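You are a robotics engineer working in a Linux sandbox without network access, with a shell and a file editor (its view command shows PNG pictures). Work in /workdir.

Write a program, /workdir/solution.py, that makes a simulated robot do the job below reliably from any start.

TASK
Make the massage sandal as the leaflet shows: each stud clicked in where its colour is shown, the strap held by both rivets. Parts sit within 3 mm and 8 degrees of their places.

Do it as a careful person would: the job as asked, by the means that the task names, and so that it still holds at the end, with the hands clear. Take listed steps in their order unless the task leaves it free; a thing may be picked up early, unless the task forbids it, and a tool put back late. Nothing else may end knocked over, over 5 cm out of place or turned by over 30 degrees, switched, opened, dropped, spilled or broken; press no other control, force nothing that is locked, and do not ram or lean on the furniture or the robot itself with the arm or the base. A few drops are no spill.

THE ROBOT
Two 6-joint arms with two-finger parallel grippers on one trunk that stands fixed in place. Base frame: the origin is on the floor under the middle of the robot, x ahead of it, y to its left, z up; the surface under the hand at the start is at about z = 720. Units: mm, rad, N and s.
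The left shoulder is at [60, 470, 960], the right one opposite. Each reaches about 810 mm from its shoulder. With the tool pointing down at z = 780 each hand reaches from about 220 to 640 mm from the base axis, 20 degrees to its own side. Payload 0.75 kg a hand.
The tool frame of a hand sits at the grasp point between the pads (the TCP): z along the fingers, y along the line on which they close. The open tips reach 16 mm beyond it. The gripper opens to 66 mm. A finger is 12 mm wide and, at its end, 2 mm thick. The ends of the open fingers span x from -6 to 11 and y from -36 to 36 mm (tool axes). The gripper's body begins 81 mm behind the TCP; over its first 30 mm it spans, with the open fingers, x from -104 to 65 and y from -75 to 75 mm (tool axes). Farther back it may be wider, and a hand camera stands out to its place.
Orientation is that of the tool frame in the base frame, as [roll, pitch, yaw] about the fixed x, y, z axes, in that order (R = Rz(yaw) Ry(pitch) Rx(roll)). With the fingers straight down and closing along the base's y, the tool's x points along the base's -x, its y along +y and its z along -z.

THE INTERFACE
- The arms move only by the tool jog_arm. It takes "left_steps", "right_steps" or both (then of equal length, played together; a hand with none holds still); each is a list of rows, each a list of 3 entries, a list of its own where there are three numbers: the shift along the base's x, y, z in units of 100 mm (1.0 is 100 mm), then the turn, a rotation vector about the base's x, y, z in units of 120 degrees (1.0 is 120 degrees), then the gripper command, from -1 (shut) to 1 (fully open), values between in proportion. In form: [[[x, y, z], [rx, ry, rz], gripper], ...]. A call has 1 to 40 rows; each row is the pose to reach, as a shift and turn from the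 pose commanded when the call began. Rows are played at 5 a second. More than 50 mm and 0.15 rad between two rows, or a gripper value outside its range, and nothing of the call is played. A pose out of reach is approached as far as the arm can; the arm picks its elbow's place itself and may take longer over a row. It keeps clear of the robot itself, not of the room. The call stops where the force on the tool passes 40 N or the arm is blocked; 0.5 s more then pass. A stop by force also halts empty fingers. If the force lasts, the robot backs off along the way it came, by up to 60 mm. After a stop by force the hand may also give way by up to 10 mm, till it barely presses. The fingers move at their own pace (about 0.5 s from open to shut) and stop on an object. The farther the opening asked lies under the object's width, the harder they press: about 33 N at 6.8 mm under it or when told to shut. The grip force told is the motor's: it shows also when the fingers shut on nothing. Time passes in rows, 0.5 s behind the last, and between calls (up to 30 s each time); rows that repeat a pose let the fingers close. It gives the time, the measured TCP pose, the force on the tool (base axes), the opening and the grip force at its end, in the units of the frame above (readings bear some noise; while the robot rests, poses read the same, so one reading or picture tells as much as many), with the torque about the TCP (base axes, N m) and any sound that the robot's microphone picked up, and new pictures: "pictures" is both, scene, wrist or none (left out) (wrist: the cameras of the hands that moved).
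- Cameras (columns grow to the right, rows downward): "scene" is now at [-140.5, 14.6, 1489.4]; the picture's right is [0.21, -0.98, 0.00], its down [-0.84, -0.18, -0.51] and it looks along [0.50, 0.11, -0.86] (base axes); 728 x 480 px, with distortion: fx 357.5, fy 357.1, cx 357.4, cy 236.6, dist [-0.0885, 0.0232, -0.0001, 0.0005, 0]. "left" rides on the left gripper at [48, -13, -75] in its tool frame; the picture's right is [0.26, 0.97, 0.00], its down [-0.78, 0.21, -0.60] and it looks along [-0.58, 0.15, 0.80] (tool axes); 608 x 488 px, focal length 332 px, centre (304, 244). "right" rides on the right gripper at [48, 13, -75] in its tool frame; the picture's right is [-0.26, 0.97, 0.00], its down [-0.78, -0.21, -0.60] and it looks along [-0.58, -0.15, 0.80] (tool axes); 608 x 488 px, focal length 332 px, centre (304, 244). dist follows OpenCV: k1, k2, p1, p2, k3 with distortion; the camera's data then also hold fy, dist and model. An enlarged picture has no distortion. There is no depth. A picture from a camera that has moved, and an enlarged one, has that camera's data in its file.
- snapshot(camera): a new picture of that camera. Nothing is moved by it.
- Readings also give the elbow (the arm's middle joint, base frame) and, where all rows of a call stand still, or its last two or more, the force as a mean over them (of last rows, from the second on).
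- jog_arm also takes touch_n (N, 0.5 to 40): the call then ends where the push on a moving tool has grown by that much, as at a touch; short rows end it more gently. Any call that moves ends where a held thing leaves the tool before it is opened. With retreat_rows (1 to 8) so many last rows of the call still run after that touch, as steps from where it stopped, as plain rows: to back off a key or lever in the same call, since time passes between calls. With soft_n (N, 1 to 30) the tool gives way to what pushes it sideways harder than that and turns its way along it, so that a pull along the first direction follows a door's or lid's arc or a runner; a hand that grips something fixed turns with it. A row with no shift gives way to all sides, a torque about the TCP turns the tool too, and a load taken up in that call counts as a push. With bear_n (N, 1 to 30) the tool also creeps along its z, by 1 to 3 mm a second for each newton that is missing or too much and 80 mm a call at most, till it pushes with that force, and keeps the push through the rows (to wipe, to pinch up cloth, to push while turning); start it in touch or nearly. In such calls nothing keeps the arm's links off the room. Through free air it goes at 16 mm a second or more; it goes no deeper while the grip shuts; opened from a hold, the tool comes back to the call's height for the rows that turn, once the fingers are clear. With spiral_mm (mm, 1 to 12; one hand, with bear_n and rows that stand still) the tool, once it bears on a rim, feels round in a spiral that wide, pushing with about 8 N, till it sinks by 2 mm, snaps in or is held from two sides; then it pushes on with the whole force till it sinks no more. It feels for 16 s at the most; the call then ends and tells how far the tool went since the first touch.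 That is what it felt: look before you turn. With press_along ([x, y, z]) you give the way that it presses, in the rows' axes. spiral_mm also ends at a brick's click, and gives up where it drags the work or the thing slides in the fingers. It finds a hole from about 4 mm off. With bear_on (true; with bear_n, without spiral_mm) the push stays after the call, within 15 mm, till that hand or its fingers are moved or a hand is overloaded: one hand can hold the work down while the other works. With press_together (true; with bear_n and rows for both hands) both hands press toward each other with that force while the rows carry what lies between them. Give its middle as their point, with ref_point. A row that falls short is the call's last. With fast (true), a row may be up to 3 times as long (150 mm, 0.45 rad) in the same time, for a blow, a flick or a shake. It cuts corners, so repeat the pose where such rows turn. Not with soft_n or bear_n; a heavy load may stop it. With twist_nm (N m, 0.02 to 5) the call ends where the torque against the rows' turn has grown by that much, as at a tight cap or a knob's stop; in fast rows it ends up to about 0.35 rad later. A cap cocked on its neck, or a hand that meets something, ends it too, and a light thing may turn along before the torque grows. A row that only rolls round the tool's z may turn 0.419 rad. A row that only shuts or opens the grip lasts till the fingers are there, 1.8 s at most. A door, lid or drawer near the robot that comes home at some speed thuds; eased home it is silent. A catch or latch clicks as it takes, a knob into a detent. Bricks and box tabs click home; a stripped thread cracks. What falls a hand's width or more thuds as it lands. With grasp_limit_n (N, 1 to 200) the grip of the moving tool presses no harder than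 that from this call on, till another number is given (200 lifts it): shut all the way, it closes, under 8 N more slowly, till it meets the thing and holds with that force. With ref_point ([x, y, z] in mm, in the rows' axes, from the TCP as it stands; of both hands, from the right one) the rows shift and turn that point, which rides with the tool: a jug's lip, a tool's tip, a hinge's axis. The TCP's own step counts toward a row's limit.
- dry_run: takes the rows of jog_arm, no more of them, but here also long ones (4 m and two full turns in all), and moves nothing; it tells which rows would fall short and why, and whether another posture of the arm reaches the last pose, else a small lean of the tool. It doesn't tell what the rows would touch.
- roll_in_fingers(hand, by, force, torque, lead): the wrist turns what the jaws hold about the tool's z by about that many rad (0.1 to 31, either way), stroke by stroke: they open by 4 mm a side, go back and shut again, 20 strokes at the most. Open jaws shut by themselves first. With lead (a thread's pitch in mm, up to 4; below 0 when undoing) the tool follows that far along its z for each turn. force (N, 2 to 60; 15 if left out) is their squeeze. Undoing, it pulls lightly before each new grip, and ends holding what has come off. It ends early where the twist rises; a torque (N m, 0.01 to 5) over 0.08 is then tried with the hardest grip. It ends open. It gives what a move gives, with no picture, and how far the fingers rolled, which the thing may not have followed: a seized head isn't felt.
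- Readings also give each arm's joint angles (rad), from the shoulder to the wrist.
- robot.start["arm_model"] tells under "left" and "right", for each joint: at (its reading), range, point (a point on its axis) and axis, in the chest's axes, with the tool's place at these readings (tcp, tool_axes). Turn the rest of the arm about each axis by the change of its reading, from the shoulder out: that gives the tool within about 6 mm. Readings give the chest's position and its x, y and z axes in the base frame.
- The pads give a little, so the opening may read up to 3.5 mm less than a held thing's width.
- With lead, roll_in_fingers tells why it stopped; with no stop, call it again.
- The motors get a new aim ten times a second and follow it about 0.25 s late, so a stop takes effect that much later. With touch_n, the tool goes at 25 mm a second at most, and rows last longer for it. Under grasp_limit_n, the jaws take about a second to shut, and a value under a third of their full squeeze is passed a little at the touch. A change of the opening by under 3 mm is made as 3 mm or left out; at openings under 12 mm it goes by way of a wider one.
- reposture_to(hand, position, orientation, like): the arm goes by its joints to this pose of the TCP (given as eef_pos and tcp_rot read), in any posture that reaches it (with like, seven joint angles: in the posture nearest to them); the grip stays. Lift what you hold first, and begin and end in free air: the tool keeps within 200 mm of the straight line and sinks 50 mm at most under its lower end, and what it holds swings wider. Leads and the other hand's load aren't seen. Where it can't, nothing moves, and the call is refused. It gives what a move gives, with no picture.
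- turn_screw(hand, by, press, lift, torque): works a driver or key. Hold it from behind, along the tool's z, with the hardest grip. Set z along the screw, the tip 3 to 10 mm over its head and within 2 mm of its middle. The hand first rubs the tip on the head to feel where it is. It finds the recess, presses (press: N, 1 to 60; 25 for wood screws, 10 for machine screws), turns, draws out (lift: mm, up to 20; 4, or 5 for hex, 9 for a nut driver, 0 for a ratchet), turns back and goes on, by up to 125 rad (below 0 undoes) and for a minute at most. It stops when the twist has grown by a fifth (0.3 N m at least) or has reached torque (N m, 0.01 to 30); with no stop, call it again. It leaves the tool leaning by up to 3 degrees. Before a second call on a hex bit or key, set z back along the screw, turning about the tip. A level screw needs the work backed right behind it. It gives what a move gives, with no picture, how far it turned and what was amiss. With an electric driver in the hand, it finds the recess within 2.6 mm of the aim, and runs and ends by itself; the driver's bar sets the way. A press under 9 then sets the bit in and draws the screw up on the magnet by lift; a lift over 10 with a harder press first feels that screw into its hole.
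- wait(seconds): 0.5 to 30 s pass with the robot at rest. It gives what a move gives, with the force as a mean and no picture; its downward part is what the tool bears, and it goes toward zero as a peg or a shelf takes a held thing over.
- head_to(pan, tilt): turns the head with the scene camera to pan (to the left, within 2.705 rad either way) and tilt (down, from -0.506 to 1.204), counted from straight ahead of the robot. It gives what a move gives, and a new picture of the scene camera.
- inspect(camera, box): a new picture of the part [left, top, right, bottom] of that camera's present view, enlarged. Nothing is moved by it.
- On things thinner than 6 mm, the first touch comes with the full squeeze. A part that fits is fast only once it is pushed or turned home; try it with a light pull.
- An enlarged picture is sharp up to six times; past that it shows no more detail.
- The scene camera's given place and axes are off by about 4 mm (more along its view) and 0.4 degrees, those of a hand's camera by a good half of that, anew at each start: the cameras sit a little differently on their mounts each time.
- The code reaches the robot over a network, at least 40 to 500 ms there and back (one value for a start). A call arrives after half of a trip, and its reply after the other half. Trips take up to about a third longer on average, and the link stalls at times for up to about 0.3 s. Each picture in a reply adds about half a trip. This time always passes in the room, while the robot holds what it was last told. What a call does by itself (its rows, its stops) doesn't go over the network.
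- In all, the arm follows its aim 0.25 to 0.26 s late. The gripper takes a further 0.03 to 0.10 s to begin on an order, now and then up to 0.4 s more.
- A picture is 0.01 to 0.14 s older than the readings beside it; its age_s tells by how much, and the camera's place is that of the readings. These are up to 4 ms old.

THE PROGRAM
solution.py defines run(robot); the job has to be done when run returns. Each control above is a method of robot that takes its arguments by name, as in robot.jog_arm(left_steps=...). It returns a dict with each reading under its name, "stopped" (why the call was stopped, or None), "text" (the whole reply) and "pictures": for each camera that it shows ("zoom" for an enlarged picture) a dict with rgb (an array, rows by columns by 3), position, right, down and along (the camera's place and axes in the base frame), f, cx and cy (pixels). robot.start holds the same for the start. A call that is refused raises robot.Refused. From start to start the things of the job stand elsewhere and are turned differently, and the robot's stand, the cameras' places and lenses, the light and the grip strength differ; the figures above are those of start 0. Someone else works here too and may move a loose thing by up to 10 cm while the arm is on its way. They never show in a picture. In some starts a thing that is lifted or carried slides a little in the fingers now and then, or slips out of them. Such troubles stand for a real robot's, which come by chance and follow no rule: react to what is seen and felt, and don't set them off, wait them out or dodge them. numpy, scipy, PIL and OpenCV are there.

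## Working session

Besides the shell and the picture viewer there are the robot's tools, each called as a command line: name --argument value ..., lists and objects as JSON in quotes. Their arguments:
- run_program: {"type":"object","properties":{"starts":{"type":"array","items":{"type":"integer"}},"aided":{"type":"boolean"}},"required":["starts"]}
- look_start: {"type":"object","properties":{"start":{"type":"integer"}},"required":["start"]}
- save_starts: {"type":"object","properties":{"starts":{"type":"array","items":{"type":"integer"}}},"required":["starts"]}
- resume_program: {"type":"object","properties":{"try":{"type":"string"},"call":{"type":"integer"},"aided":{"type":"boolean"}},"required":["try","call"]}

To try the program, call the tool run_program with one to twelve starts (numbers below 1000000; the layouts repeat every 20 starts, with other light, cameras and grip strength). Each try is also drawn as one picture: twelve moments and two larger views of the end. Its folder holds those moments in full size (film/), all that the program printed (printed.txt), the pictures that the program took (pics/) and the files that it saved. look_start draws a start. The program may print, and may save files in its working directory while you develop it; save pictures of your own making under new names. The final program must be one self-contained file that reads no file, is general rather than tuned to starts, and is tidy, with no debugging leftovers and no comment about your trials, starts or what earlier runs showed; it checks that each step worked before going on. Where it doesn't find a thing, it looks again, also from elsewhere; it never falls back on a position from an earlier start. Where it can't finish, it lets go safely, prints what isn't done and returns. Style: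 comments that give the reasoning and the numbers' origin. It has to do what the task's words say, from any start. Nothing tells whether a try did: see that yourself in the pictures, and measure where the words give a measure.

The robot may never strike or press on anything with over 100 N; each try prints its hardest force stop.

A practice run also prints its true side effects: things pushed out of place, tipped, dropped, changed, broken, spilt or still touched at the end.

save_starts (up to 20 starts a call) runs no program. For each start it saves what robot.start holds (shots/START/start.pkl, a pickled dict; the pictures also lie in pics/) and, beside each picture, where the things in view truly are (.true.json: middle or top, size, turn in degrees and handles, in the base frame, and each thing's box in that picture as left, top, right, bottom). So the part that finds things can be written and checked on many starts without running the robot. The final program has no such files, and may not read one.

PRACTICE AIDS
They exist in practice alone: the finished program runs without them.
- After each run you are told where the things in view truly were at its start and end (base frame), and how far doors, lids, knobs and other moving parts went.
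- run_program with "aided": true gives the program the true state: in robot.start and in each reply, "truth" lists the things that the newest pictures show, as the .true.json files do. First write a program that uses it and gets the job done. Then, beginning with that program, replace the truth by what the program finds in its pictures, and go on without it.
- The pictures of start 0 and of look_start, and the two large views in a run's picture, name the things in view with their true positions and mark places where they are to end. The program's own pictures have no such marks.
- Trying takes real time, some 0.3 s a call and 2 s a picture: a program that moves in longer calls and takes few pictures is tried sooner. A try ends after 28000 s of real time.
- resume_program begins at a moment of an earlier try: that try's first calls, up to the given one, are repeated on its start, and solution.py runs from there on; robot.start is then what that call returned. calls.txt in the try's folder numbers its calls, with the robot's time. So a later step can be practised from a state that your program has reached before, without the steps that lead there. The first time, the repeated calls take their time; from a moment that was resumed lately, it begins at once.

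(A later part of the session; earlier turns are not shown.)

View /workdir/v/a.png

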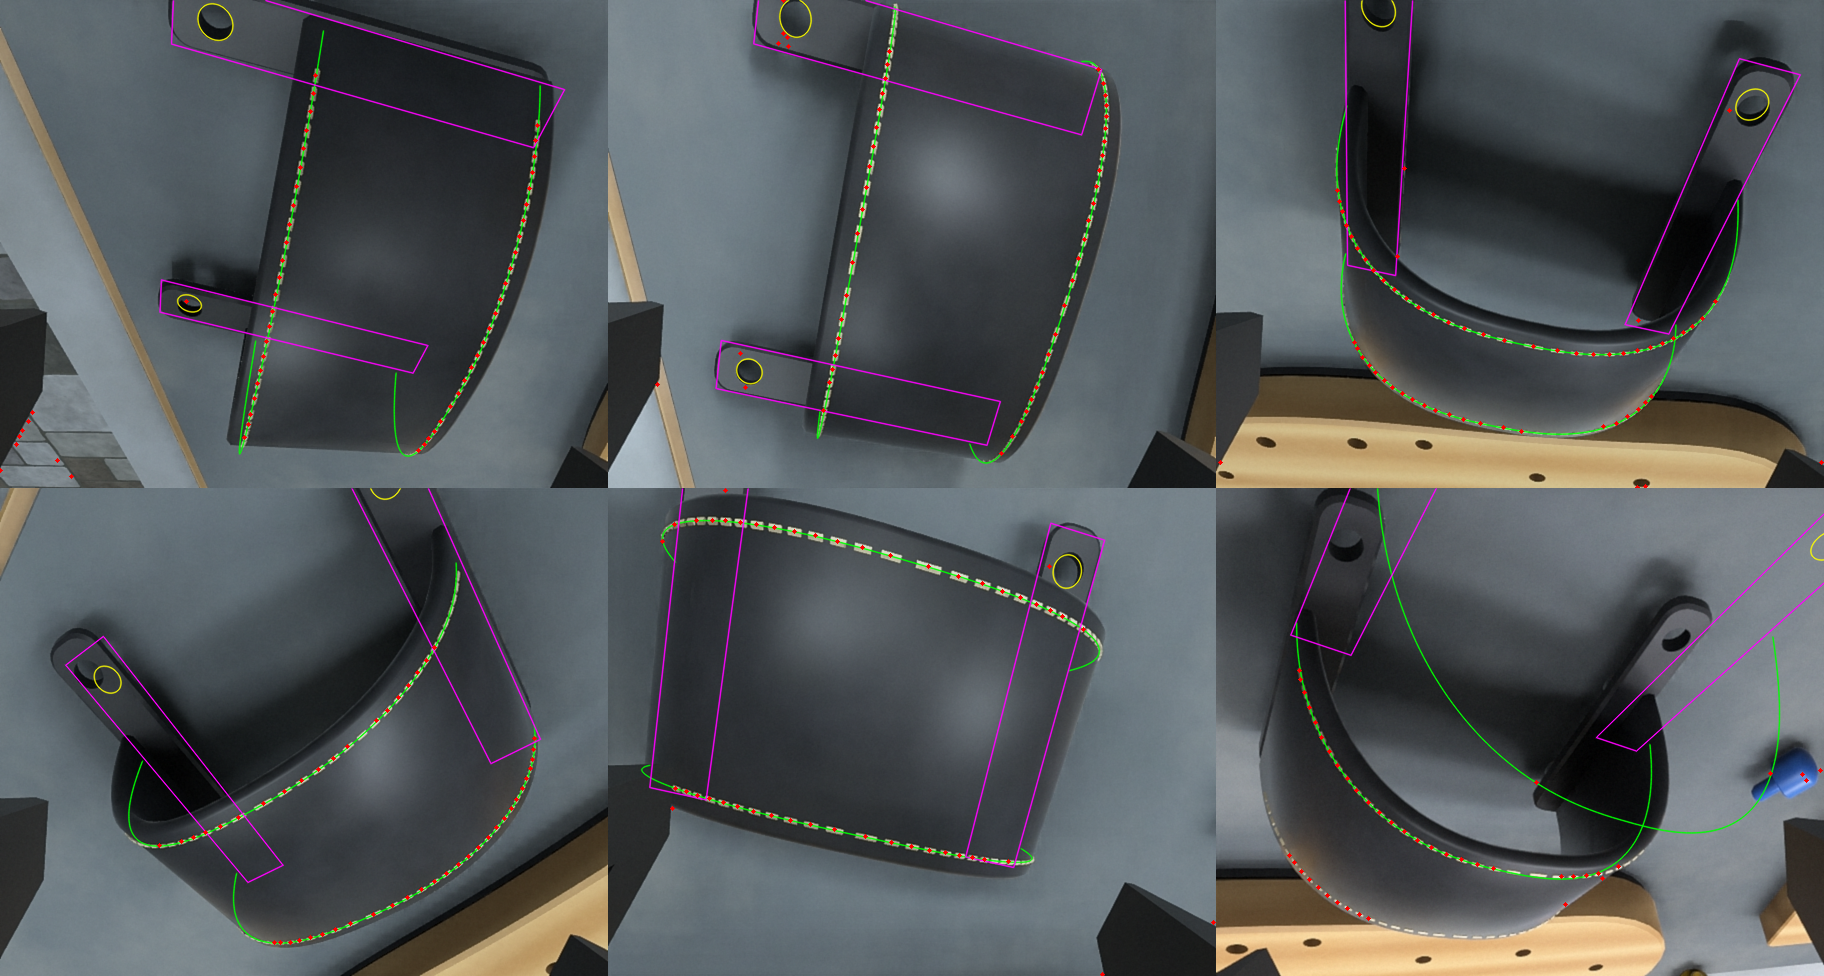

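```bash
cd /workdir; ls; wc -l src/* exp/*; cat src/a_geom.py
```

```text
__pycache__
dev.py
exp
lay.py
lib.py
m.py
mk.sh
mont.py
pics
runs
shots
solution.py
src
start0
t_fing.py
t_kp.py
t_pnp.py
t_prof.py
t_strap.py
v
  102 src/a_geom.py
  342 src/b_vision.py
  194 src/c_arm.py
   25 src/z_dev.py
   32 exp/base0.py
   20 exp/cmd0.py
   14 exp/e1.py
   25 exp/e10.py
   17 exp/e11.py
   18 exp/e2.py
   20 exp/e3.py
   29 exp/e4.py
   72 exp/e5.py
   50 exp/e6.py
   16 exp/e7.py
   24 exp/e8.py
   61 exp/e9.py
   21 exp/eh.py
   42 exp/kin0.py
   10 exp/res.py
 1134 total
"""Assembles the massage sandal of the leaflet: ten studs, the strap, two rivets."""
import itertools

import cv2
import numpy as np
from scipy.ndimage import map_coordinates
from scipy.optimize import least_squares
from scipy.spatial.transform import Rotation

# ---------------------------------------------------------------- the kit (mm)
# Sole frame: u from heel to toe, v to the left, origin in the middle of its top.
# Places and sizes are measured in enlarged pictures of the parts; the colours are
# those of step 2 of the leaflet.
STUD_HOLES = [((-112, 2), 'red'), ((-80, 20), 'yellow'), ((-80, -17), 'blue'),
              ((-45, 18), 'red'), ((-43, -19), 'yellow'), ((-4, -1), 'blue'),
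              ((35, 0), 'yellow'), ((81, 26), 'red'), ((79, -16), 'yellow'), ((112, 8), 'blue')]
RIVET_HOLES = [((-6, 39), 'brass'), ((-6, -39), 'brass')]
PLAN = STUD_HOLES + RIVET_HOLES
PEGS = [(18, 39), (52, 39), (18, -39), (52, -39)]
HOLES = np.array([(u, v, 0.0) for u, v in [h for h, _ in PLAN] + PEGS])
HOLE_RADII = np.array([3.0] * 12 + [3.5] * 4)
TABLE, BOARD, RACK, SOLE = 720.0, 730.0, 745.0, 754.0     # heights of the tops


class Shape:
    """A stud or rivet: head and stem as rings (place along the axis, radius).

    The origin is the middle of the head's underside; the axis points along the stem."""

    wall = 8.0      # the head is a cylinder this high under an elliptic dome

    def __init__(self, radius, dome, stem):
        self.radius, self.height, self.stem = radius, self.wall + dome, stem
        self.head = np.array([(0, radius - 0.5), (-0.5, radius)] + [
            (-self.wall - dome * np.sin(t), radius * np.cos(t)) for t in np.linspace(0, 1.55, 9)])
        self.pin = np.array([(0, 2.78), (stem - 1.5, 2.78), (stem, 1.77)])


SHAPES = {'red': Shape(10, 5, 9), 'yellow': Shape(8, 4, 9),
          'blue': Shape(6.5, 3.25, 9), 'brass': Shape(6.25, 1.45, 13.2)}

# ---------------------------------------------------------------- geometry
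UP = np.array([0.0, 0.0, 1.0])
DOWN = np.diag([-1.0, 1.0, -1.0])


def norm(v):
    return np.linalg.norm(v, axis=-1)


def unit(v):
    return np.asarray(v, float) / norm(v)


def wrap(angle):
    return (angle + np.pi) % (2 * np.pi) - np.pi


def turn(vector):
    return cv2.Rodrigues(np.asarray(vector, float))[0]


def turn_vector(matrix):
    return Rotation.from_matrix(matrix).as_rotvec()


def turn_onto(a, b):
    """The shortest turn that takes direction a to direction b."""
    axis = np.cross(a, b)
    return turn(axis * np.arctan2(norm(axis), a @ b) / (norm(axis) + 1e-12))


def rz(a):
    c, s = np.cos(a), np.sin(a)
    return np.array([[c, -s, 0], [s, c, 0], [0, 0, 1]])


def ry(a):
    c, s = np.cos(a), np.sin(a)
    return np.array([[c, 0, s], [0, 1, 0], [-s, 0, c]])


def heading(azimuth):
    return np.array([np.cos(azimuth), np.sin(azimuth), 0.0])


def across(axis):
    """Two unit vectors at right angles to the axis and to each other."""
    first = unit(np.cross(axis, np.eye(3)[np.argmin(np.abs(axis))]))
    return first, np.cross(axis, first)


def lean(azimuth, tilt):
    """Tool axes with level jaws: pointing down, tilted toward the azimuth.

    A tilt above 0 lowers the hand camera's side, one below 0 raises it."""
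    return rz(azimuth) @ ry(-tilt) @ DOWN


class Failed(Exception):
    """A step did not work; the caller looks again and tries anew."""
```

```bash
cd /workdir; cat src/b_vision.py
```

```text
# ---------------------------------------------------------------- pictures
class View:
    """An undistorted picture and its camera's place in some frame."""

    def __init__(self, picture, origin=None, axes=None):
        self.rgb = np.asarray(picture['rgb'], np.float32)
        self.f = float(picture['f'])
        self.centre = np.array([picture['cx'], picture['cy']]) - 0.5   # to pixel middles
        self.size = np.array(self.rgb.shape[1::-1])
        self.origin = np.array(picture['position'], float) if origin is None else origin
        self.axes = camera_axes(picture) if axes is None else axes
        self.cast = np.array([-0.04, 0.02])     # the grey board's log(R/G), log(B/G)
        self.masks = {}

    def project(self, points):
        v = (points - self.origin) @ self.axes
        return self.centre + self.f * v[..., :2] / np.maximum(v[..., 2:], 1.0)

    def ray(self, pixel):
        d = (np.asarray(pixel, float) - self.centre) / self.f
        return np.concatenate([d, np.ones(d.shape[:-1] + (1,))], -1) @ self.axes.T

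    def on_level(self, pixel, z):
        d = self.ray(pixel)
        return self.origin + d * (z - self.origin[2]) / d[..., 2:]

    def scale(self, point):
        """Pixels per mm at this point."""
        return self.f / max((point - self.origin) @ self.axes[:, 2], 1.0)

    def shows(self, points, margin=0):
        pixel = self.project(points)
        return np.all((pixel >= margin) & (pixel < self.size - margin), -1)

    def sample(self, pixel, image=None):
        image = self.rgb if image is None else image
        where = [pixel[..., 1], pixel[..., 0]]
        if image.ndim == 2:
            return map_coordinates(image, where, order=1, mode='nearest')
        return np.stack([map_coordinates(image[..., k], where, order=1, mode='nearest')
                         for k in range(3)], -1)

    def mask(self, colour):
        """Pixels of this colour, told by ratios so that shade does not matter.

        With a = log(R/G) and b = log(B/G), grey is at (0, 0), wood on the line
        b = -1.5 a, yellow and brass near (0.3, -1.2), red at (1.1, -0.1) and blue
        at (-0.5, 0.5). The limits lie about a third of the way to each."""
        if not self.masks:
            logs = np.log(cv2.GaussianBlur(self.rgb, (0, 0), 0.9) + 8)
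            a = logs[..., 0] - logs[..., 1] - self.cast[0]
            b = logs[..., 2] - logs[..., 1] - self.cast[1]
            yellow = (-b - 1.6 * a > 0.2) & (b < -0.4) & (a > 0.05)
            self.masks = {'yellow': yellow, 'brass': yellow,
                          'red': (a + 0.66 * b > 0.33) & (a > 0.4),
                          'blue': (b - a > 0.45) & (b > 0.2),
                          'wood': (a > 0.13) & (b < -0.16) & (np.abs(b + 1.5 * a) < 0.22)}
        return self.masks[colour]


def camera_axes(picture):
    u, _, v = np.linalg.svd(np.array([picture[k] for k in ('right', 'down', 'along')], float).T)
    return u @ v


def contours(mask):
    found = cv2.findContours(mask.astype(np.uint8), cv2.RETR_EXTERNAL, cv2.CHAIN_APPROX_NONE)[0]
    return [c[:, 0] for c in found]


def solve(residuals, start, spread, rounds=12):
    """Robust least squares with a prior: the parameters lie within spread of 0.

    Residuals are in units of their noise; far ones count less (Cauchy weights),
    with a scale that shrinks as the fit settles. Returns parameters and residuals."""
    x = np.array(start, float)
    r = residuals(x)
    for _ in range(rounds):
        jacobian = np.array([(residuals(x + step) - r) / 0.004 for step in np.diag(spread * 0.004)]).T
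        weight = 1 / (1 + (r / max(2.0, 2.5 * np.median(np.abs(r)))) ** 2)
        normal = jacobian.T @ (weight[:, None] * jacobian) + np.eye(len(x))
        step = np.linalg.solve(normal, -jacobian.T @ (weight * r) - x / spread)
        step *= min(1.0, 1.5 / (norm(step) + 1e-9))
        x = x + step * spread
        r = residuals(x)
        if norm(step) < 0.003:
            break
    return x, r


# ---------------------------------------------------------------- studs in pictures
CIRCLE = np.array([heading(a)[:2] for a in np.linspace(0, 2 * np.pi, 72, endpoint=False)])


def silhouette(view, shape, centre, axis):
    """Head and stem, each as the pixels of its rings."""
    circle = CIRCLE[::2] @ np.array(across(axis))
    return [view.project(centre + rings[:, :1, None] * axis + rings[:, 1:, None] * circle).reshape(-1, 2)
            for rings in (shape.head, shape.pin)]


def hull(pixels):
    """The convex hull's corners and the outward normal of the side after each."""
    corners = pixels[cv2.convexHull(pixels.astype(np.float32), returnPoints=False)[:, 0]]
    sides = np.roll(corners, -1, 0) - corners
    return corners, sides[:, ::-1] * [1, -1] / (norm(sides)[:, None] + 1e-9)


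def outside(hull_points, pixels):
    """How far pixels lie outside the convex hull of these points (inside: below 0)."""
    corners, normals = hull(hull_points)
    return (pixels @ normals.T - (corners * normals).sum(1)).max(1)


class Blob:
    """A patch of one colour, with its rim found to a fraction of a pixel."""

    def __init__(self, view, rim, scale, hidden=()):
        self.view, self.scale = view, scale
        self.corner = np.maximum(rim.min(0) - int(12 * scale) - 2, 0)
        span = np.minimum(rim.max(0) + int(12 * scale) + 2, view.size) - self.corner
        self.patch = cv2.fillPoly(np.zeros(span[::-1], np.uint8), [rim - self.corner], 1)
        self.area = self.patch.sum() / scale ** 2
        self.middle = np.argwhere(self.patch).mean(0)[::-1] + self.corner
        self.hidden = hidden
        pick = np.arange(0, len(rim), max(1, len(rim) // 90))
        tangent = (np.roll(rim, -3, 0) - np.roll(rim, 3, 0))[pick] + 1e-6
        outward = tangent[:, ::-1] * [-1, 1] / norm(tangent)[:, None]
        # The true edge is where the colour is half way from the inside's to the outside's.
        steps = np.linspace(-3.5, 3.5, 15)
        colours = view.sample(rim[pick, None] + outward[:, None] * steps[:, None])
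        inner, outer = colours[:, :2].mean(1), colours[:, -2:].mean(1)
        contrast = inner - outer
        contrast -= 0.7 * contrast.mean(1, keepdims=True)       # shading tells less than hue
        share = ((colours - outer[:, None]) * contrast[:, None]).sum(2) / (
            ((inner - outer) * contrast).sum(1, keepdims=True) + 1e-6)
        offset = np.clip(share, 0, 1).sum(1) * 0.5 - 3.75
        self.rim = rim[pick] + outward * offset[:, None]
        # Where a finger or the picture's edge cuts the patch, its rim is no silhouette.
        self.cut = np.any((self.rim < 3) | (self.rim > view.size - 4), 1)
        for cover in hidden:
            self.cut |= outside(cover, self.rim) < 0.8 * scale

    def misfit(self, shape, centre, axis):
        """Distances in mm from the rim to the shape's silhouette."""
        d = np.minimum(*[outside(p, self.rim) for p in silhouette(self.view, shape, centre, axis)])
        return np.where(self.cut, np.maximum(d, 0), d) / self.scale

    def overlap(self, shape, centre, axis):
        """Common area of patch and silhouette over their joint area."""
        drawn = np.zeros_like(self.patch)
        for points, value in [(p, 1) for p in silhouette(self.view, shape, centre, axis)]:
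            cv2.fillConvexPoly(drawn, cv2.convexHull(np.int32((points - self.corner) * 16)), value, shift=4)
        seen = np.ones_like(self.patch)
        for cover in self.hidden:
            cv2.fillConvexPoly(seen, cv2.convexHull(np.int32(cover - self.corner)), 0)
        return (drawn & self.patch & seen).sum() / max(((drawn | self.patch) & seen).sum(), 1)


def find_blobs(view, colour, scale, hidden=()):
    """Patches of this colour that are about as large as a stud seen at that scale."""
    size = 2 * int(0.4 * scale + 0.5) + 1       # bridges highlights up to about 1 mm wide
    mask = cv2.morphologyEx(view.mask(colour).astype(np.uint8), cv2.MORPH_CLOSE,
                            cv2.getStructuringElement(cv2.MORPH_ELLIPSE, (size, size)))
    return [Blob(view, rim, scale, hidden) for rim in contours(mask)
            if 25 < cv2.contourArea(rim) / scale ** 2 < 1100]


def outline(view, shape, centre, axis, hidden=()):
    """Points of the silhouette that nothing hides: pixels, normals, 0 (head) or 1 (stem)."""
    parts, scale, found = silhouette(view, shape, centre, axis), view.scale(centre), []
    for k, part in enumerate(parts):
        corners, normals = hull(part)
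        sides = np.roll(corners, -1, 0) - corners
        ends = np.cumsum(norm(sides))
        places = np.arange(0, ends[-1], 0.5 * scale)
        side = np.searchsorted(ends, places)
        pixels = corners[side] + sides[side] * (1 - (ends[side] - places) / norm(sides[side]))[:, None]
        clear = np.all((pixels > 6) & (pixels < view.size - 7), 1)
        for cover in [parts[1 - k], *hidden]:
            clear &= outside(cover, pixels) > 0.5 * scale
        found.append((pixels[clear], normals[side[clear]], np.full(clear.sum(), k)))
    return [np.concatenate(column) for column in zip(*found)]


def nearest_edges(view, pixels, normals, reach):
    """For each pixel the best colour edge within reach along its normal, and its strength."""
    steps = np.arange(-reach - 3, reach + 3, 0.5)
    lines = pixels[:, None] + normals[:, None] * steps[:, None]
    tangents = (normals[:, ::-1] * [1, -1])[:, None]
    colours = sum(view.sample(lines + tangents * shift) for shift in (-3, -1, 1, 3)) / 4
    logs = np.log(colours + 12)
    jump = logs[:, 8:] - logs[:, :-8]
    shade = jump.mean(2)
    strength = norm(jump - shade[..., None]) + 0.35 * np.abs(shade)      # hue tells more than shade
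    best = (strength * np.exp(-0.5 * (steps[4:-4] / reach) ** 2)).argmax(1)
    rows = np.arange(len(pixels))[:, None]
    window = np.clip(best[:, None] + np.arange(-2, 11), 0, len(steps) - 1)
    colours = colours[rows, window]
    rise = np.maximum((np.diff(colours, axis=1) * (colours[:, -1:] - colours[:, :1])).sum(2), 1e-6) ** 2
    offset = ((steps[window[:, 1:]] - 0.25) * rise).sum(1) / rise.sum(1)
    return pixels + normals * offset[:, None], strength[rows[:, 0], best]


def fit_pose(misfit, noise, shape, centre, axis, shift, swing, extra=None):
    """The pose within shift (mm) and swing (rad) of (centre, axis) with the least misfit."""
    sideways = np.array(across(axis))
    pivot = centre - axis * shape.height / 2

    def pose(x):
        tilted = unit(axis + x[3:] @ sideways)
        return pivot + x[:3] + tilted * shape.height / 2, tilted

    def residuals(x):
        r = misfit(shape, *pose(x)) / noise
        return r if extra is None else np.append(r, extra(*pose(x)))

    x, _ = solve(residuals, np.zeros(5), np.array([shift] * 3 + [swing] * 2))
    return pose(x)


def fit_stud(blob, shape, centre, axis, shift=8.0, swing=0.3, extra=None):
    """The pose near (centre, axis) whose silhouette fits the blob: centre, axis, misfit."""
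    pose = fit_pose(blob.misfit, max(0.15, 0.5 / blob.scale), shape, centre, axis, shift, swing, extra)
    return pose + (np.abs(blob.misfit(shape, *pose)).mean(),)


def trace_stud(view, shape, centre, axis, hidden=(), swing=0.1, extra=None, reaches=(1.5, 0.8, 0.4, 0.3)):
    """Refines a pose on the picture's edges, whatever lies behind the stud.

    Returns centre, axis and the shares of head and stem outline that lie on an edge."""
    scale = view.scale(centre)
    for reach in reaches:
        pixels, normals, part = outline(view, shape, centre, axis, hidden)
        edges, strength = nearest_edges(view, pixels, normals, max(reach * scale, 2))

        def misfit(*pose):
            return np.choose(part, [outside(p, edges) for p in silhouette(view, *pose)]) / scale * (strength > 0.06)

        centre, axis = fit_pose(misfit, 0.1 * reach + 0.02, shape, centre, axis, 2.0, swing, extra)
    good = (np.abs(misfit(shape, centre, axis)) < 0.14) & (strength > 0.06)
    view.traced = edges, part, good
    return centre, axis, [good[part == k].sum() / max((part == k).sum(), 1) for k in (0, 1)]


# ---------------------------------------------------------------- the sole's holes
def find_holes(view, widest=45):
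    """Dark spots with wood all round: column, row and half length in pixels, longest first."""
    red = cv2.GaussianBlur(view.rgb[..., 0], (0, 0), 0.6)
    lit = cv2.morphologyEx(red, cv2.MORPH_CLOSE, np.ones((widest, widest), np.uint8))
    wood = view.mask('wood')
    count, labels, stats, _ = cv2.connectedComponentsWithStats((red < 0.55 * lit).astype(np.uint8))
    spots = []
    for k in range(1, count):
        x, y, w, h, area = stats[k]
        if area < 6 or area > widest ** 2 or min(x, y) < 4 or np.any([x + w, y + h] > view.size - 4):
            continue
        box = np.s_[y - 4:y + h + 4, x - 4:x + w + 4]
        core = (labels[box] == k).astype(np.uint8)
        near = cv2.dilate(core, np.ones((5, 5))) > 0
        ring = (cv2.dilate(core, np.ones((9, 9))) > 0) & ~near
        if wood[box][ring].mean() < 0.93:
            continue
        light, dark = 0.85 * np.median(red[box][ring]), 1.25 * np.median(red[box][core > 0])
        weight = (np.clip((light - red[box]) / max(light - dark, 5), 0, 1) * near).ravel()
        pixels = np.mgrid[box][::-1].reshape(2, -1)
        if weight.sum() < 5:
            continue
        short, long = 2 * np.sqrt(np.linalg.eigvalsh(np.cov(pixels, aweights=weight, bias=True)))
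        if weight.sum() > 0.75 * np.pi * short * long or short < 2:       # an ellipse is full
            spots.append((*np.average(pixels, 1, weight), long))
    return np.array(sorted(spots, key=lambda s: -s[2])).reshape(-1, 3)


def hole_images(view, centres, radii, normal):
    """Where round holes show: the middles and half lengths of their ellipses."""
    rims = view.project(centres[:, None] + radii[:, None, None] * (CIRCLE[::9] @ np.array(across(normal))))
    # The middle of an ellipse is not the image of the circle's middle: the near half
    # looks larger. To first order the mean of the rim's points goes half of that way.
    middle = view.project(centres)
    middle = middle + 2 * (rims.mean(1) - middle)
    spread = rims - rims.mean(1, keepdims=True)
    return np.c_[middle, np.sqrt(np.linalg.eigvalsh(np.einsum('hki,hkj->hij', spread, spread))[:, 1] / 4)]


def match_holes(view, spots, position, axes, pivot, spread, holes=HOLES, radii=HOLE_RADII):
    """The pose of a hole pattern in the view, from a rough one.

    The rough pose may be off by spread (three shifts, three turns about the pivot).
    Each way to pair the largest spots with holes is followed up as a Kalman filter
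    would, and the one that explains most spots wins.
    Returns position, axes and the holes that were seen, or None."""
    def pose(x):
        rotation = turn(x[3:])
        return pivot + x[:3] + rotation @ (position - pivot), rotation @ axes

    def predict(x):
        p, a = pose(x)
        return hole_images(view, p + holes @ a.T, radii, a[:, 2])

    def linear(x):
        y = predict(x)
        return y, np.stack([(predict(x + d) - y) / 0.002 for d in np.diag(spread * 0.002)], -1)

    noise = np.c_[0.5 + 0.02 * spots[:, 2], 0.5 + 0.02 * spots[:, 2], 0.5 + 0.06 * spots[:, 2]]

    def update(x, pairs):
        s, h = np.array(pairs).T
        for _ in range(3):
            y, jacobian = linear(x)
            j = (jacobian[h] / noise[s, :, None]).reshape(-1, 6)
            r = ((spots[s] - y[h]) / noise[s]).ravel()
            covariance = np.linalg.inv(j.T @ j + np.eye(6))
            step = covariance @ (j.T @ r - x / spread)
            x = x + step * spread
            if norm(step) < 0.05:
                break
        return x, covariance, y + jacobian @ step, jacobian, norm(r - j @ step) ** 2 + norm(x / spread) ** 2

    def distances(k, y, jacobian, covariance):
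        s = jacobian @ covariance @ jacobian.transpose(0, 2, 1) + np.diag(noise[k] ** 2)
        return np.einsum('hi,hij,hj->h', spots[k] - y, np.linalg.inv(s), spots[k] - y)

    y, jacobian = linear(np.zeros(6))
    tracks = [(0.0, [], (np.zeros(6), np.eye(6), y, jacobian, 0.0))]
    for k in range(min(len(spots), 16)):
        grown = []
        for _, pairs, state in tracks:
            grown.append((state[4] - 12 * len(pairs), pairs, state))
            d = distances(k, state[2], state[3], state[1])
            for h in np.argsort(d)[:3]:
                if d[h] < 16 and h not in [p[1] for p in pairs]:
                    new = update(state[0], pairs + [(k, h)])
                    grown.append((new[4] - 12 * (len(pairs) + 1), pairs + [(k, h)], new))
        grown.sort(key=lambda t: t[0])
        tracks = [t for t in grown[:6] if t[0] < grown[0][0] + 25]
    _, pairs, state = tracks[0]
    if len(pairs) < 3:
        return None
    return pose(state[0]) + ([h for _, h in pairs],)
```

```bash
cd /workdir; cat src/c_arm.py src/z_dev.py mk.sh lib.py lay.py m.py
```

```text
# ---------------------------------------------------------------- the arm
# Link lengths and joint ranges are those of robot.start['arm_model']. The left arm
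# mirrors the right one. Joints: waist, shoulder, elbow, forearm roll, wrist, hand roll.
UPPER_ARM, FOREARM, HAND, CRANK = 305.9, 300.0, 199.8, 0.1974
# The ranges less a margin for sag. The wrist stays bent one way, because near
# straight the two rolls line up and the arm cannot follow a pose.
LOWEST = np.array([-2.9, -1.7, 0.55, -2.85, 0.38, -2.9])
HIGHEST = np.array([2.9, 1.17, 3.0, 2.85, 2.1, 2.9])
TIP = np.array([2.8, 0.0, 16.0])        # middle of the fingers' ends in the tool frame
TIP_HALF = 4.6                          # half of their width there
FULL_OPENING = 66.0


def finger_hull(side, opening):
    """Corners of one finger's wedge in the tool frame."""
    inner = opening / 2
    return np.array([(x, side * (inner + y), z) for x, y, z in [
        (-1.8, 0, 16), (7.4, 0, 16), (-1.8, 2, 16), (7.4, 2, 16),
        (-24, 2, -45), (27, 2, -45), (-22, 28, -45), (24, 28, -45)]])


class Arm:
    """One arm: its kinematics, its camera, and moves that allow for joint friction."""

    def __init__(self, link, name):
        self.link, self.name = link, name
        self.side = 1 if name == 'left' else -1
        self.shoulder = np.array(link.last['arm_model'][name]['point'][1]) + link.last['chest position']
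        self.grip = 1.0
        # A joint follows only once its aim leads it by about this much (rad), so a
        # reversal needs twice that extra. lead holds where in this band each joint is.
        self.band = np.array([0.0013, 0.016, 0.0042, 0.0012, 0.0015, 0.0015])
        self.lead = np.zeros(6)
        self.mount = np.zeros(3)

    def read(self, what):
        return self.link.last[self.name + '_' + what]

    def pose(self):
        return np.array(self.read('eef_pos')), Rotation.from_euler('xyz', self.read('tcp_rot')).as_matrix()

    def joints(self):
        return np.delete(self.read('joint angles'), 2)

    def forward(self, q):
        waist = rz(-self.side * q[0])
        forearm = waist @ ry(q[1] + q[2])
        axes = forearm @ rz(-self.side * q[3]) @ ry(q[4]) @ rz(-self.side * q[5])
        return (self.shoulder + UPPER_ARM * (waist @ ry(q[1] + CRANK))[:, 2]
                + FOREARM * forearm[:, 2] + HAND * axes[:, 2]), axes

    def inverse(self, position, axes):
        wrist = position - HAND * axes[:, 2] - self.shoulder
        bend = np.arccos(np.clip((wrist @ wrist - UPPER_ARM ** 2 - FOREARM ** 2) / (2 * UPPER_ARM * FOREARM), -1, 1))
        azimuth = np.arctan2(wrist[1], wrist[0])
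        upper = (np.arctan2(norm(wrist[:2]), wrist[2])
                 - np.arctan2(FOREARM * np.sin(bend), UPPER_ARM + FOREARM * np.cos(bend)))
        m = (rz(azimuth) @ ry(upper + bend)).T @ axes
        return np.array([-self.side * azimuth, upper - CRANK, bend + CRANK,
                         -self.side * np.arctan2(m[1, 2], m[0, 2]), np.arccos(np.clip(m[2, 2], -1, 1)),
                         -self.side * np.arctan2(m[2, 1], -m[2, 0])])

    def slack(self, position, axes):
        """How far (rad) the joints stay inside their ranges at this pose."""
        q = self.inverse(position, axes)
        return min((q - LOWEST).min(), (HIGHEST - q).min())

    def jog(self, rows, pictures='none', **options):
        """Plays rows of (shift, turn) from the pose commanded so far."""
        steps = [[(np.asarray(shift) / 100).tolist(), (np.asarray(rotation) / (2 * np.pi / 3)).tolist(), self.grip]
                 for shift, rotation in rows]
        return self.link.call('jog_arm', pictures=pictures, **{self.name + '_steps': steps}, **options)

    def follow(self, path, pace=35.0, hold=1, **options):
        """Goes through these joint angles, at most pace mm and 0.13 rad a row."""
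        start = self.inverse(*self.pose())
        aims, lead, last = [start], self.lead.copy(), start
        for q in path:
            moved = np.abs(q - last) > 0.0015
            lead = np.where(moved, np.sign(q - last) * self.band, lead)
            last = np.where(moved, q, last)
            aims.append(q + lead - self.lead)
        poses = [self.forward(start)]
        for a, b in zip(aims, aims[1:]):
            count = 1
            while True:
                part = [self.forward(a + (b - a) * k / count) for k in range(count + 1)]
                longest = max(max(norm(p[0] - n[0]) / pace, norm(turn_vector(n[1] @ p[1].T)) / 0.13)
                              for p, n in zip(part, part[1:]))
                if longest <= 1:
                    break
                count = max(count + 1, int(count * longest))
            poses += part[1:]
        poses += poses[-1:] * hold
        for k in range(0, len(poses) - 1, 40):
            origin, axes = poses[k]
            rest = options if k + 41 >= len(poses) else dict(options, pictures='none')
            reply = self.jog([(p - origin, turn_vector(a @ axes.T)) for p, a in poses[k + 1:k + 41]], **rest)
            if reply['stopped']:
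                break
        went = self.inverse(*self.pose()) - start
        near = np.clip(self.lead + aims[-1] - start - went, -self.band, self.band)
        self.lead = np.where((np.abs(went) > 0.004) | (len(path) > 1), lead, near)
        return reply

    def line(self, position, axes=None, **options):
        """Goes straight to a pose."""
        here, now = self.pose()
        swing = np.zeros(3) if axes is None else turn_vector(axes @ now.T)
        count = int(max(norm(position - here) / 30, norm(swing) / 0.12)) + 1
        path = [self.inverse(here + (position - here) * k / count, turn(swing * k / count) @ now)
                for k in range(1, count + 1)]
        if np.any(path < LOWEST - 0.16) or np.any(path > HIGHEST + 0.12) or (
                np.abs(np.diff([self.inverse(here, now)] + path, axis=0)).max() > 1):
            raise Failed('the %s arm cannot go that way' % self.name)
        return self.follow(path, **options)

    def set_opening(self, opening, **options):
        self.grip = float(np.clip(2 * opening / FULL_OPENING - 1, -1, 1))
        return self.jog([(np.zeros(3), np.zeros(3))] * 2, **options)

    def view(self, picture):
        """A picture of the hand's camera as a view in the tool frame."""
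        position, axes = self.pose()
        return View(picture, axes.T @ (picture['position'] - position) + self.mount, axes.T @ camera_axes(picture))

    def look(self):
        pictures = self.link.last.get('pictures') or {}
        if self.name not in pictures:
            pictures = self.link.call('snapshot', camera=self.name)['pictures']
        self.wide = self.view(pictures[self.name])
        return self.wide

    def look_at(self, point, width):
        """An enlarged view that is width mm wide round a point of the tool frame."""
        half = np.clip(width * self.wide.scale(point) / 608, 1 / 6, 0.98) * self.wide.size / 2
        middle = np.clip(self.wide.project(point), half, self.wide.size - half)
        box = np.r_[middle - half, middle + half].astype(int).tolist()
        return self.view(self.link.call('inspect', camera=self.name, box=box)['pictures']['zoom'])

    def fingers(self, view, sides=(-1, 1)):
        return [view.project(finger_hull(s, self.read('grip_width'))) for s in sides]

    def calibrate(self, view):
        """Finds how the camera sits on its mount from three edges of each open fingertip."""
        y = self.read('grip_width') / 2
        edges = np.array([[(x, s * (y + d), z) for x, d, z in edge] for s in (-1, 1) for edge in (
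            ((7.37, 3.76, 15.92), (9.77, 9.16, 3.92)), ((-1.83, 0, 15.92), (7.37, 0, 15.92)),
            ((-1.83, 0, 15.92), (-7.38, 1.65, 0.92)))])
        inside = np.array([(TIP[0], s * (y + 2), 5) for s in (-1, 1) for _ in range(3)])
        light = np.log(cv2.GaussianBlur(view.rgb.mean(2), (0, 0), 0.7) + 25)

        def lines(shift):
            ends = view.project(edges - shift)
            outward = (ends[:, 1] - ends[:, 0])[:, ::-1] * [1, -1]
            outward *= np.sign((outward * (ends.mean(1) - view.project(inside - shift))).sum(1))[:, None]
            return ends, outward / norm(outward)[:, None]

        shift = np.zeros(3)
        for reach in (22, 12, 6, 3):
            ends, outward = lines(shift)
            along = ends[:, :1] + (ends[:, 1:] - ends[:, :1]) * np.linspace(0.15, 0.9, 10)[:, None]
            steps = np.arange(-reach, reach, 0.25)
            rise = np.gradient(view.sample(along[:, :, None] + outward[:, None, None] * steps[:, None], light), axis=2)
            rise = cv2.blur(rise.reshape(60, -1), (5, 1)).reshape(rise.shape)
            found = along + outward[:, None] * steps[rise.argmax(2)][..., None]
            clear = rise.max(2) > 0.015

            def residuals(x):
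                ends, outward = lines(x)
                return ((found - ends[:, :1]) * outward[:, None]).sum(2)[clear] / 0.4

            if clear.sum() < 30:
                return False
            shift, r = solve(residuals, shift, np.full(3, 2.5))
        if (np.abs(r) < 2).sum() < 42:
            return False
        self.mount = self.mount + shift
        return True


class Link:
    """The robot and its newest reply."""

    def __init__(self, robot):
        self.robot, self.last = robot, dict(robot.start)

    def call(self, control, **arguments):
        reply = getattr(self.robot, control)(**arguments)
        # A picture of an earlier moment must not pass for a new one.
        self.last = {**self.last, 'pictures': {}, **reply}
        return reply


# ---- development only
import pickle, time
LOG = open('log.txt', 'w')
def fmt(x):
    if isinstance(x, np.ndarray): return np.round(x.astype(float), 2).tolist()
    if isinstance(x, (float, np.floating)): return round(float(x), 2)
    return x
def log(*a): print(*[fmt(x) for x in a], file=LOG, flush=True)
COUNT = [0]
def dump(tag, view, studs=(), dots=(), hulls=()):
    COUNT[0] += 1
    im = np.ascontiguousarray(view.rgb[..., ::-1].astype(np.uint8))
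    for shape, c, a in studs:
        for p in silhouette(view, shape, c, a):
            cv2.polylines(im, [cv2.convexHull(np.int32(p * 16))], True, (255, 255, 255), 1, cv2.LINE_AA, 4)
    for h in hulls: cv2.polylines(im, [cv2.convexHull(np.int32(h))], True, (255, 0, 255), 1)
    for d in dots: cv2.circle(im, tuple(np.int32(np.array(d[:2]) * 16).tolist()), 20, (0, 255, 0), -1, cv2.LINE_AA, 4)
    for e, _, g in zip(*getattr(view, 'traced', ([], [], []))): cv2.circle(im, tuple(np.int32(e * 16).tolist()), 24, (0, 255, 0) if g else (0, 0, 255), -1, cv2.LINE_AA, 4)
    cv2.putText(im, '%d %s' % (COUNT[0], tag), (4, 16), 0, .55, (0, 255, 255), 1, cv2.LINE_AA)
    cv2.imwrite('d%03d_%s.jpg' % (COUNT[0], tag), im)
def state(arm, tag):
    r = arm.link.last; P, R = arm.pose()
    txt = [l for l in r.get('text', '').split('\n') if not l.startswith(('left', 'right', 'chest', 'head', 't:', 'the right tool went', 'the left tool went'))]
    log('  [%s]' % tag, r['t'], P, 'F', arm.read('force'), 'w', arm.read('grip_width'), arm.read('finger_force'), r.get('stopped') or '', ' | '.join(txt)[:200])
#!/bin/bash
# usage: mk.sh extra.py ...   (dev build)
cd /workdir; cat $(ls src/[a-m]_*.py) src/z_dev.py "$@" > solution.py; python3 -m py_compile solution.py
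import glob
exec(''.join(open(f).read() for f in sorted(glob.glob('/workdir/src/[a-m]_*.py'))))
def mkview(rgb,f,centre,origin,axes):
    return View(dict(rgb=rgb,f=f,cx=centre[0]+.5,cy=centre[1]+.5),origin,axes)
import json,glob,numpy as np
def things(s):
    out={}
    for f in sorted(glob.glob('shots/%d/pics/*true.json'%s)):
        d=json.load(open(f)); d=d if isinstance(d,list) else d.get('things',d)
        for t in d: out[(t['name'],tuple(t['centre']))]=t
    return list(out.values())
if __name__=='__main__':
    import matplotlib; matplotlib.use('Agg')
import sys,glob,os
from mont import mont
# m.py run cols scale pattern...
d=sys.argv[1]
if d=='-': d=sorted(glob.glob('runs/*'))[-1]
elif not os.path.isdir(d): d=sorted(glob.glob('runs/*'+d+'*'))[-1]
fs=[]
for p in sys.argv[4:]:
    if p.isdigit(): p='d%03d_*.jpg'%int(p)
    if '-' in p and p.replace('-','').isdigit():
        a,b=map(int,p.split('-')); fs+=[f for k in range(a,b+1) for f in sorted(glob.glob(d+'/d%03d_*.jpg'%k))]
    else: fs+=sorted(glob.glob(d+'/'+p))
print(len(fs),d); mont(fs,'v/a.png',int(sys.argv[2]),float(sys.argv[3]))
```

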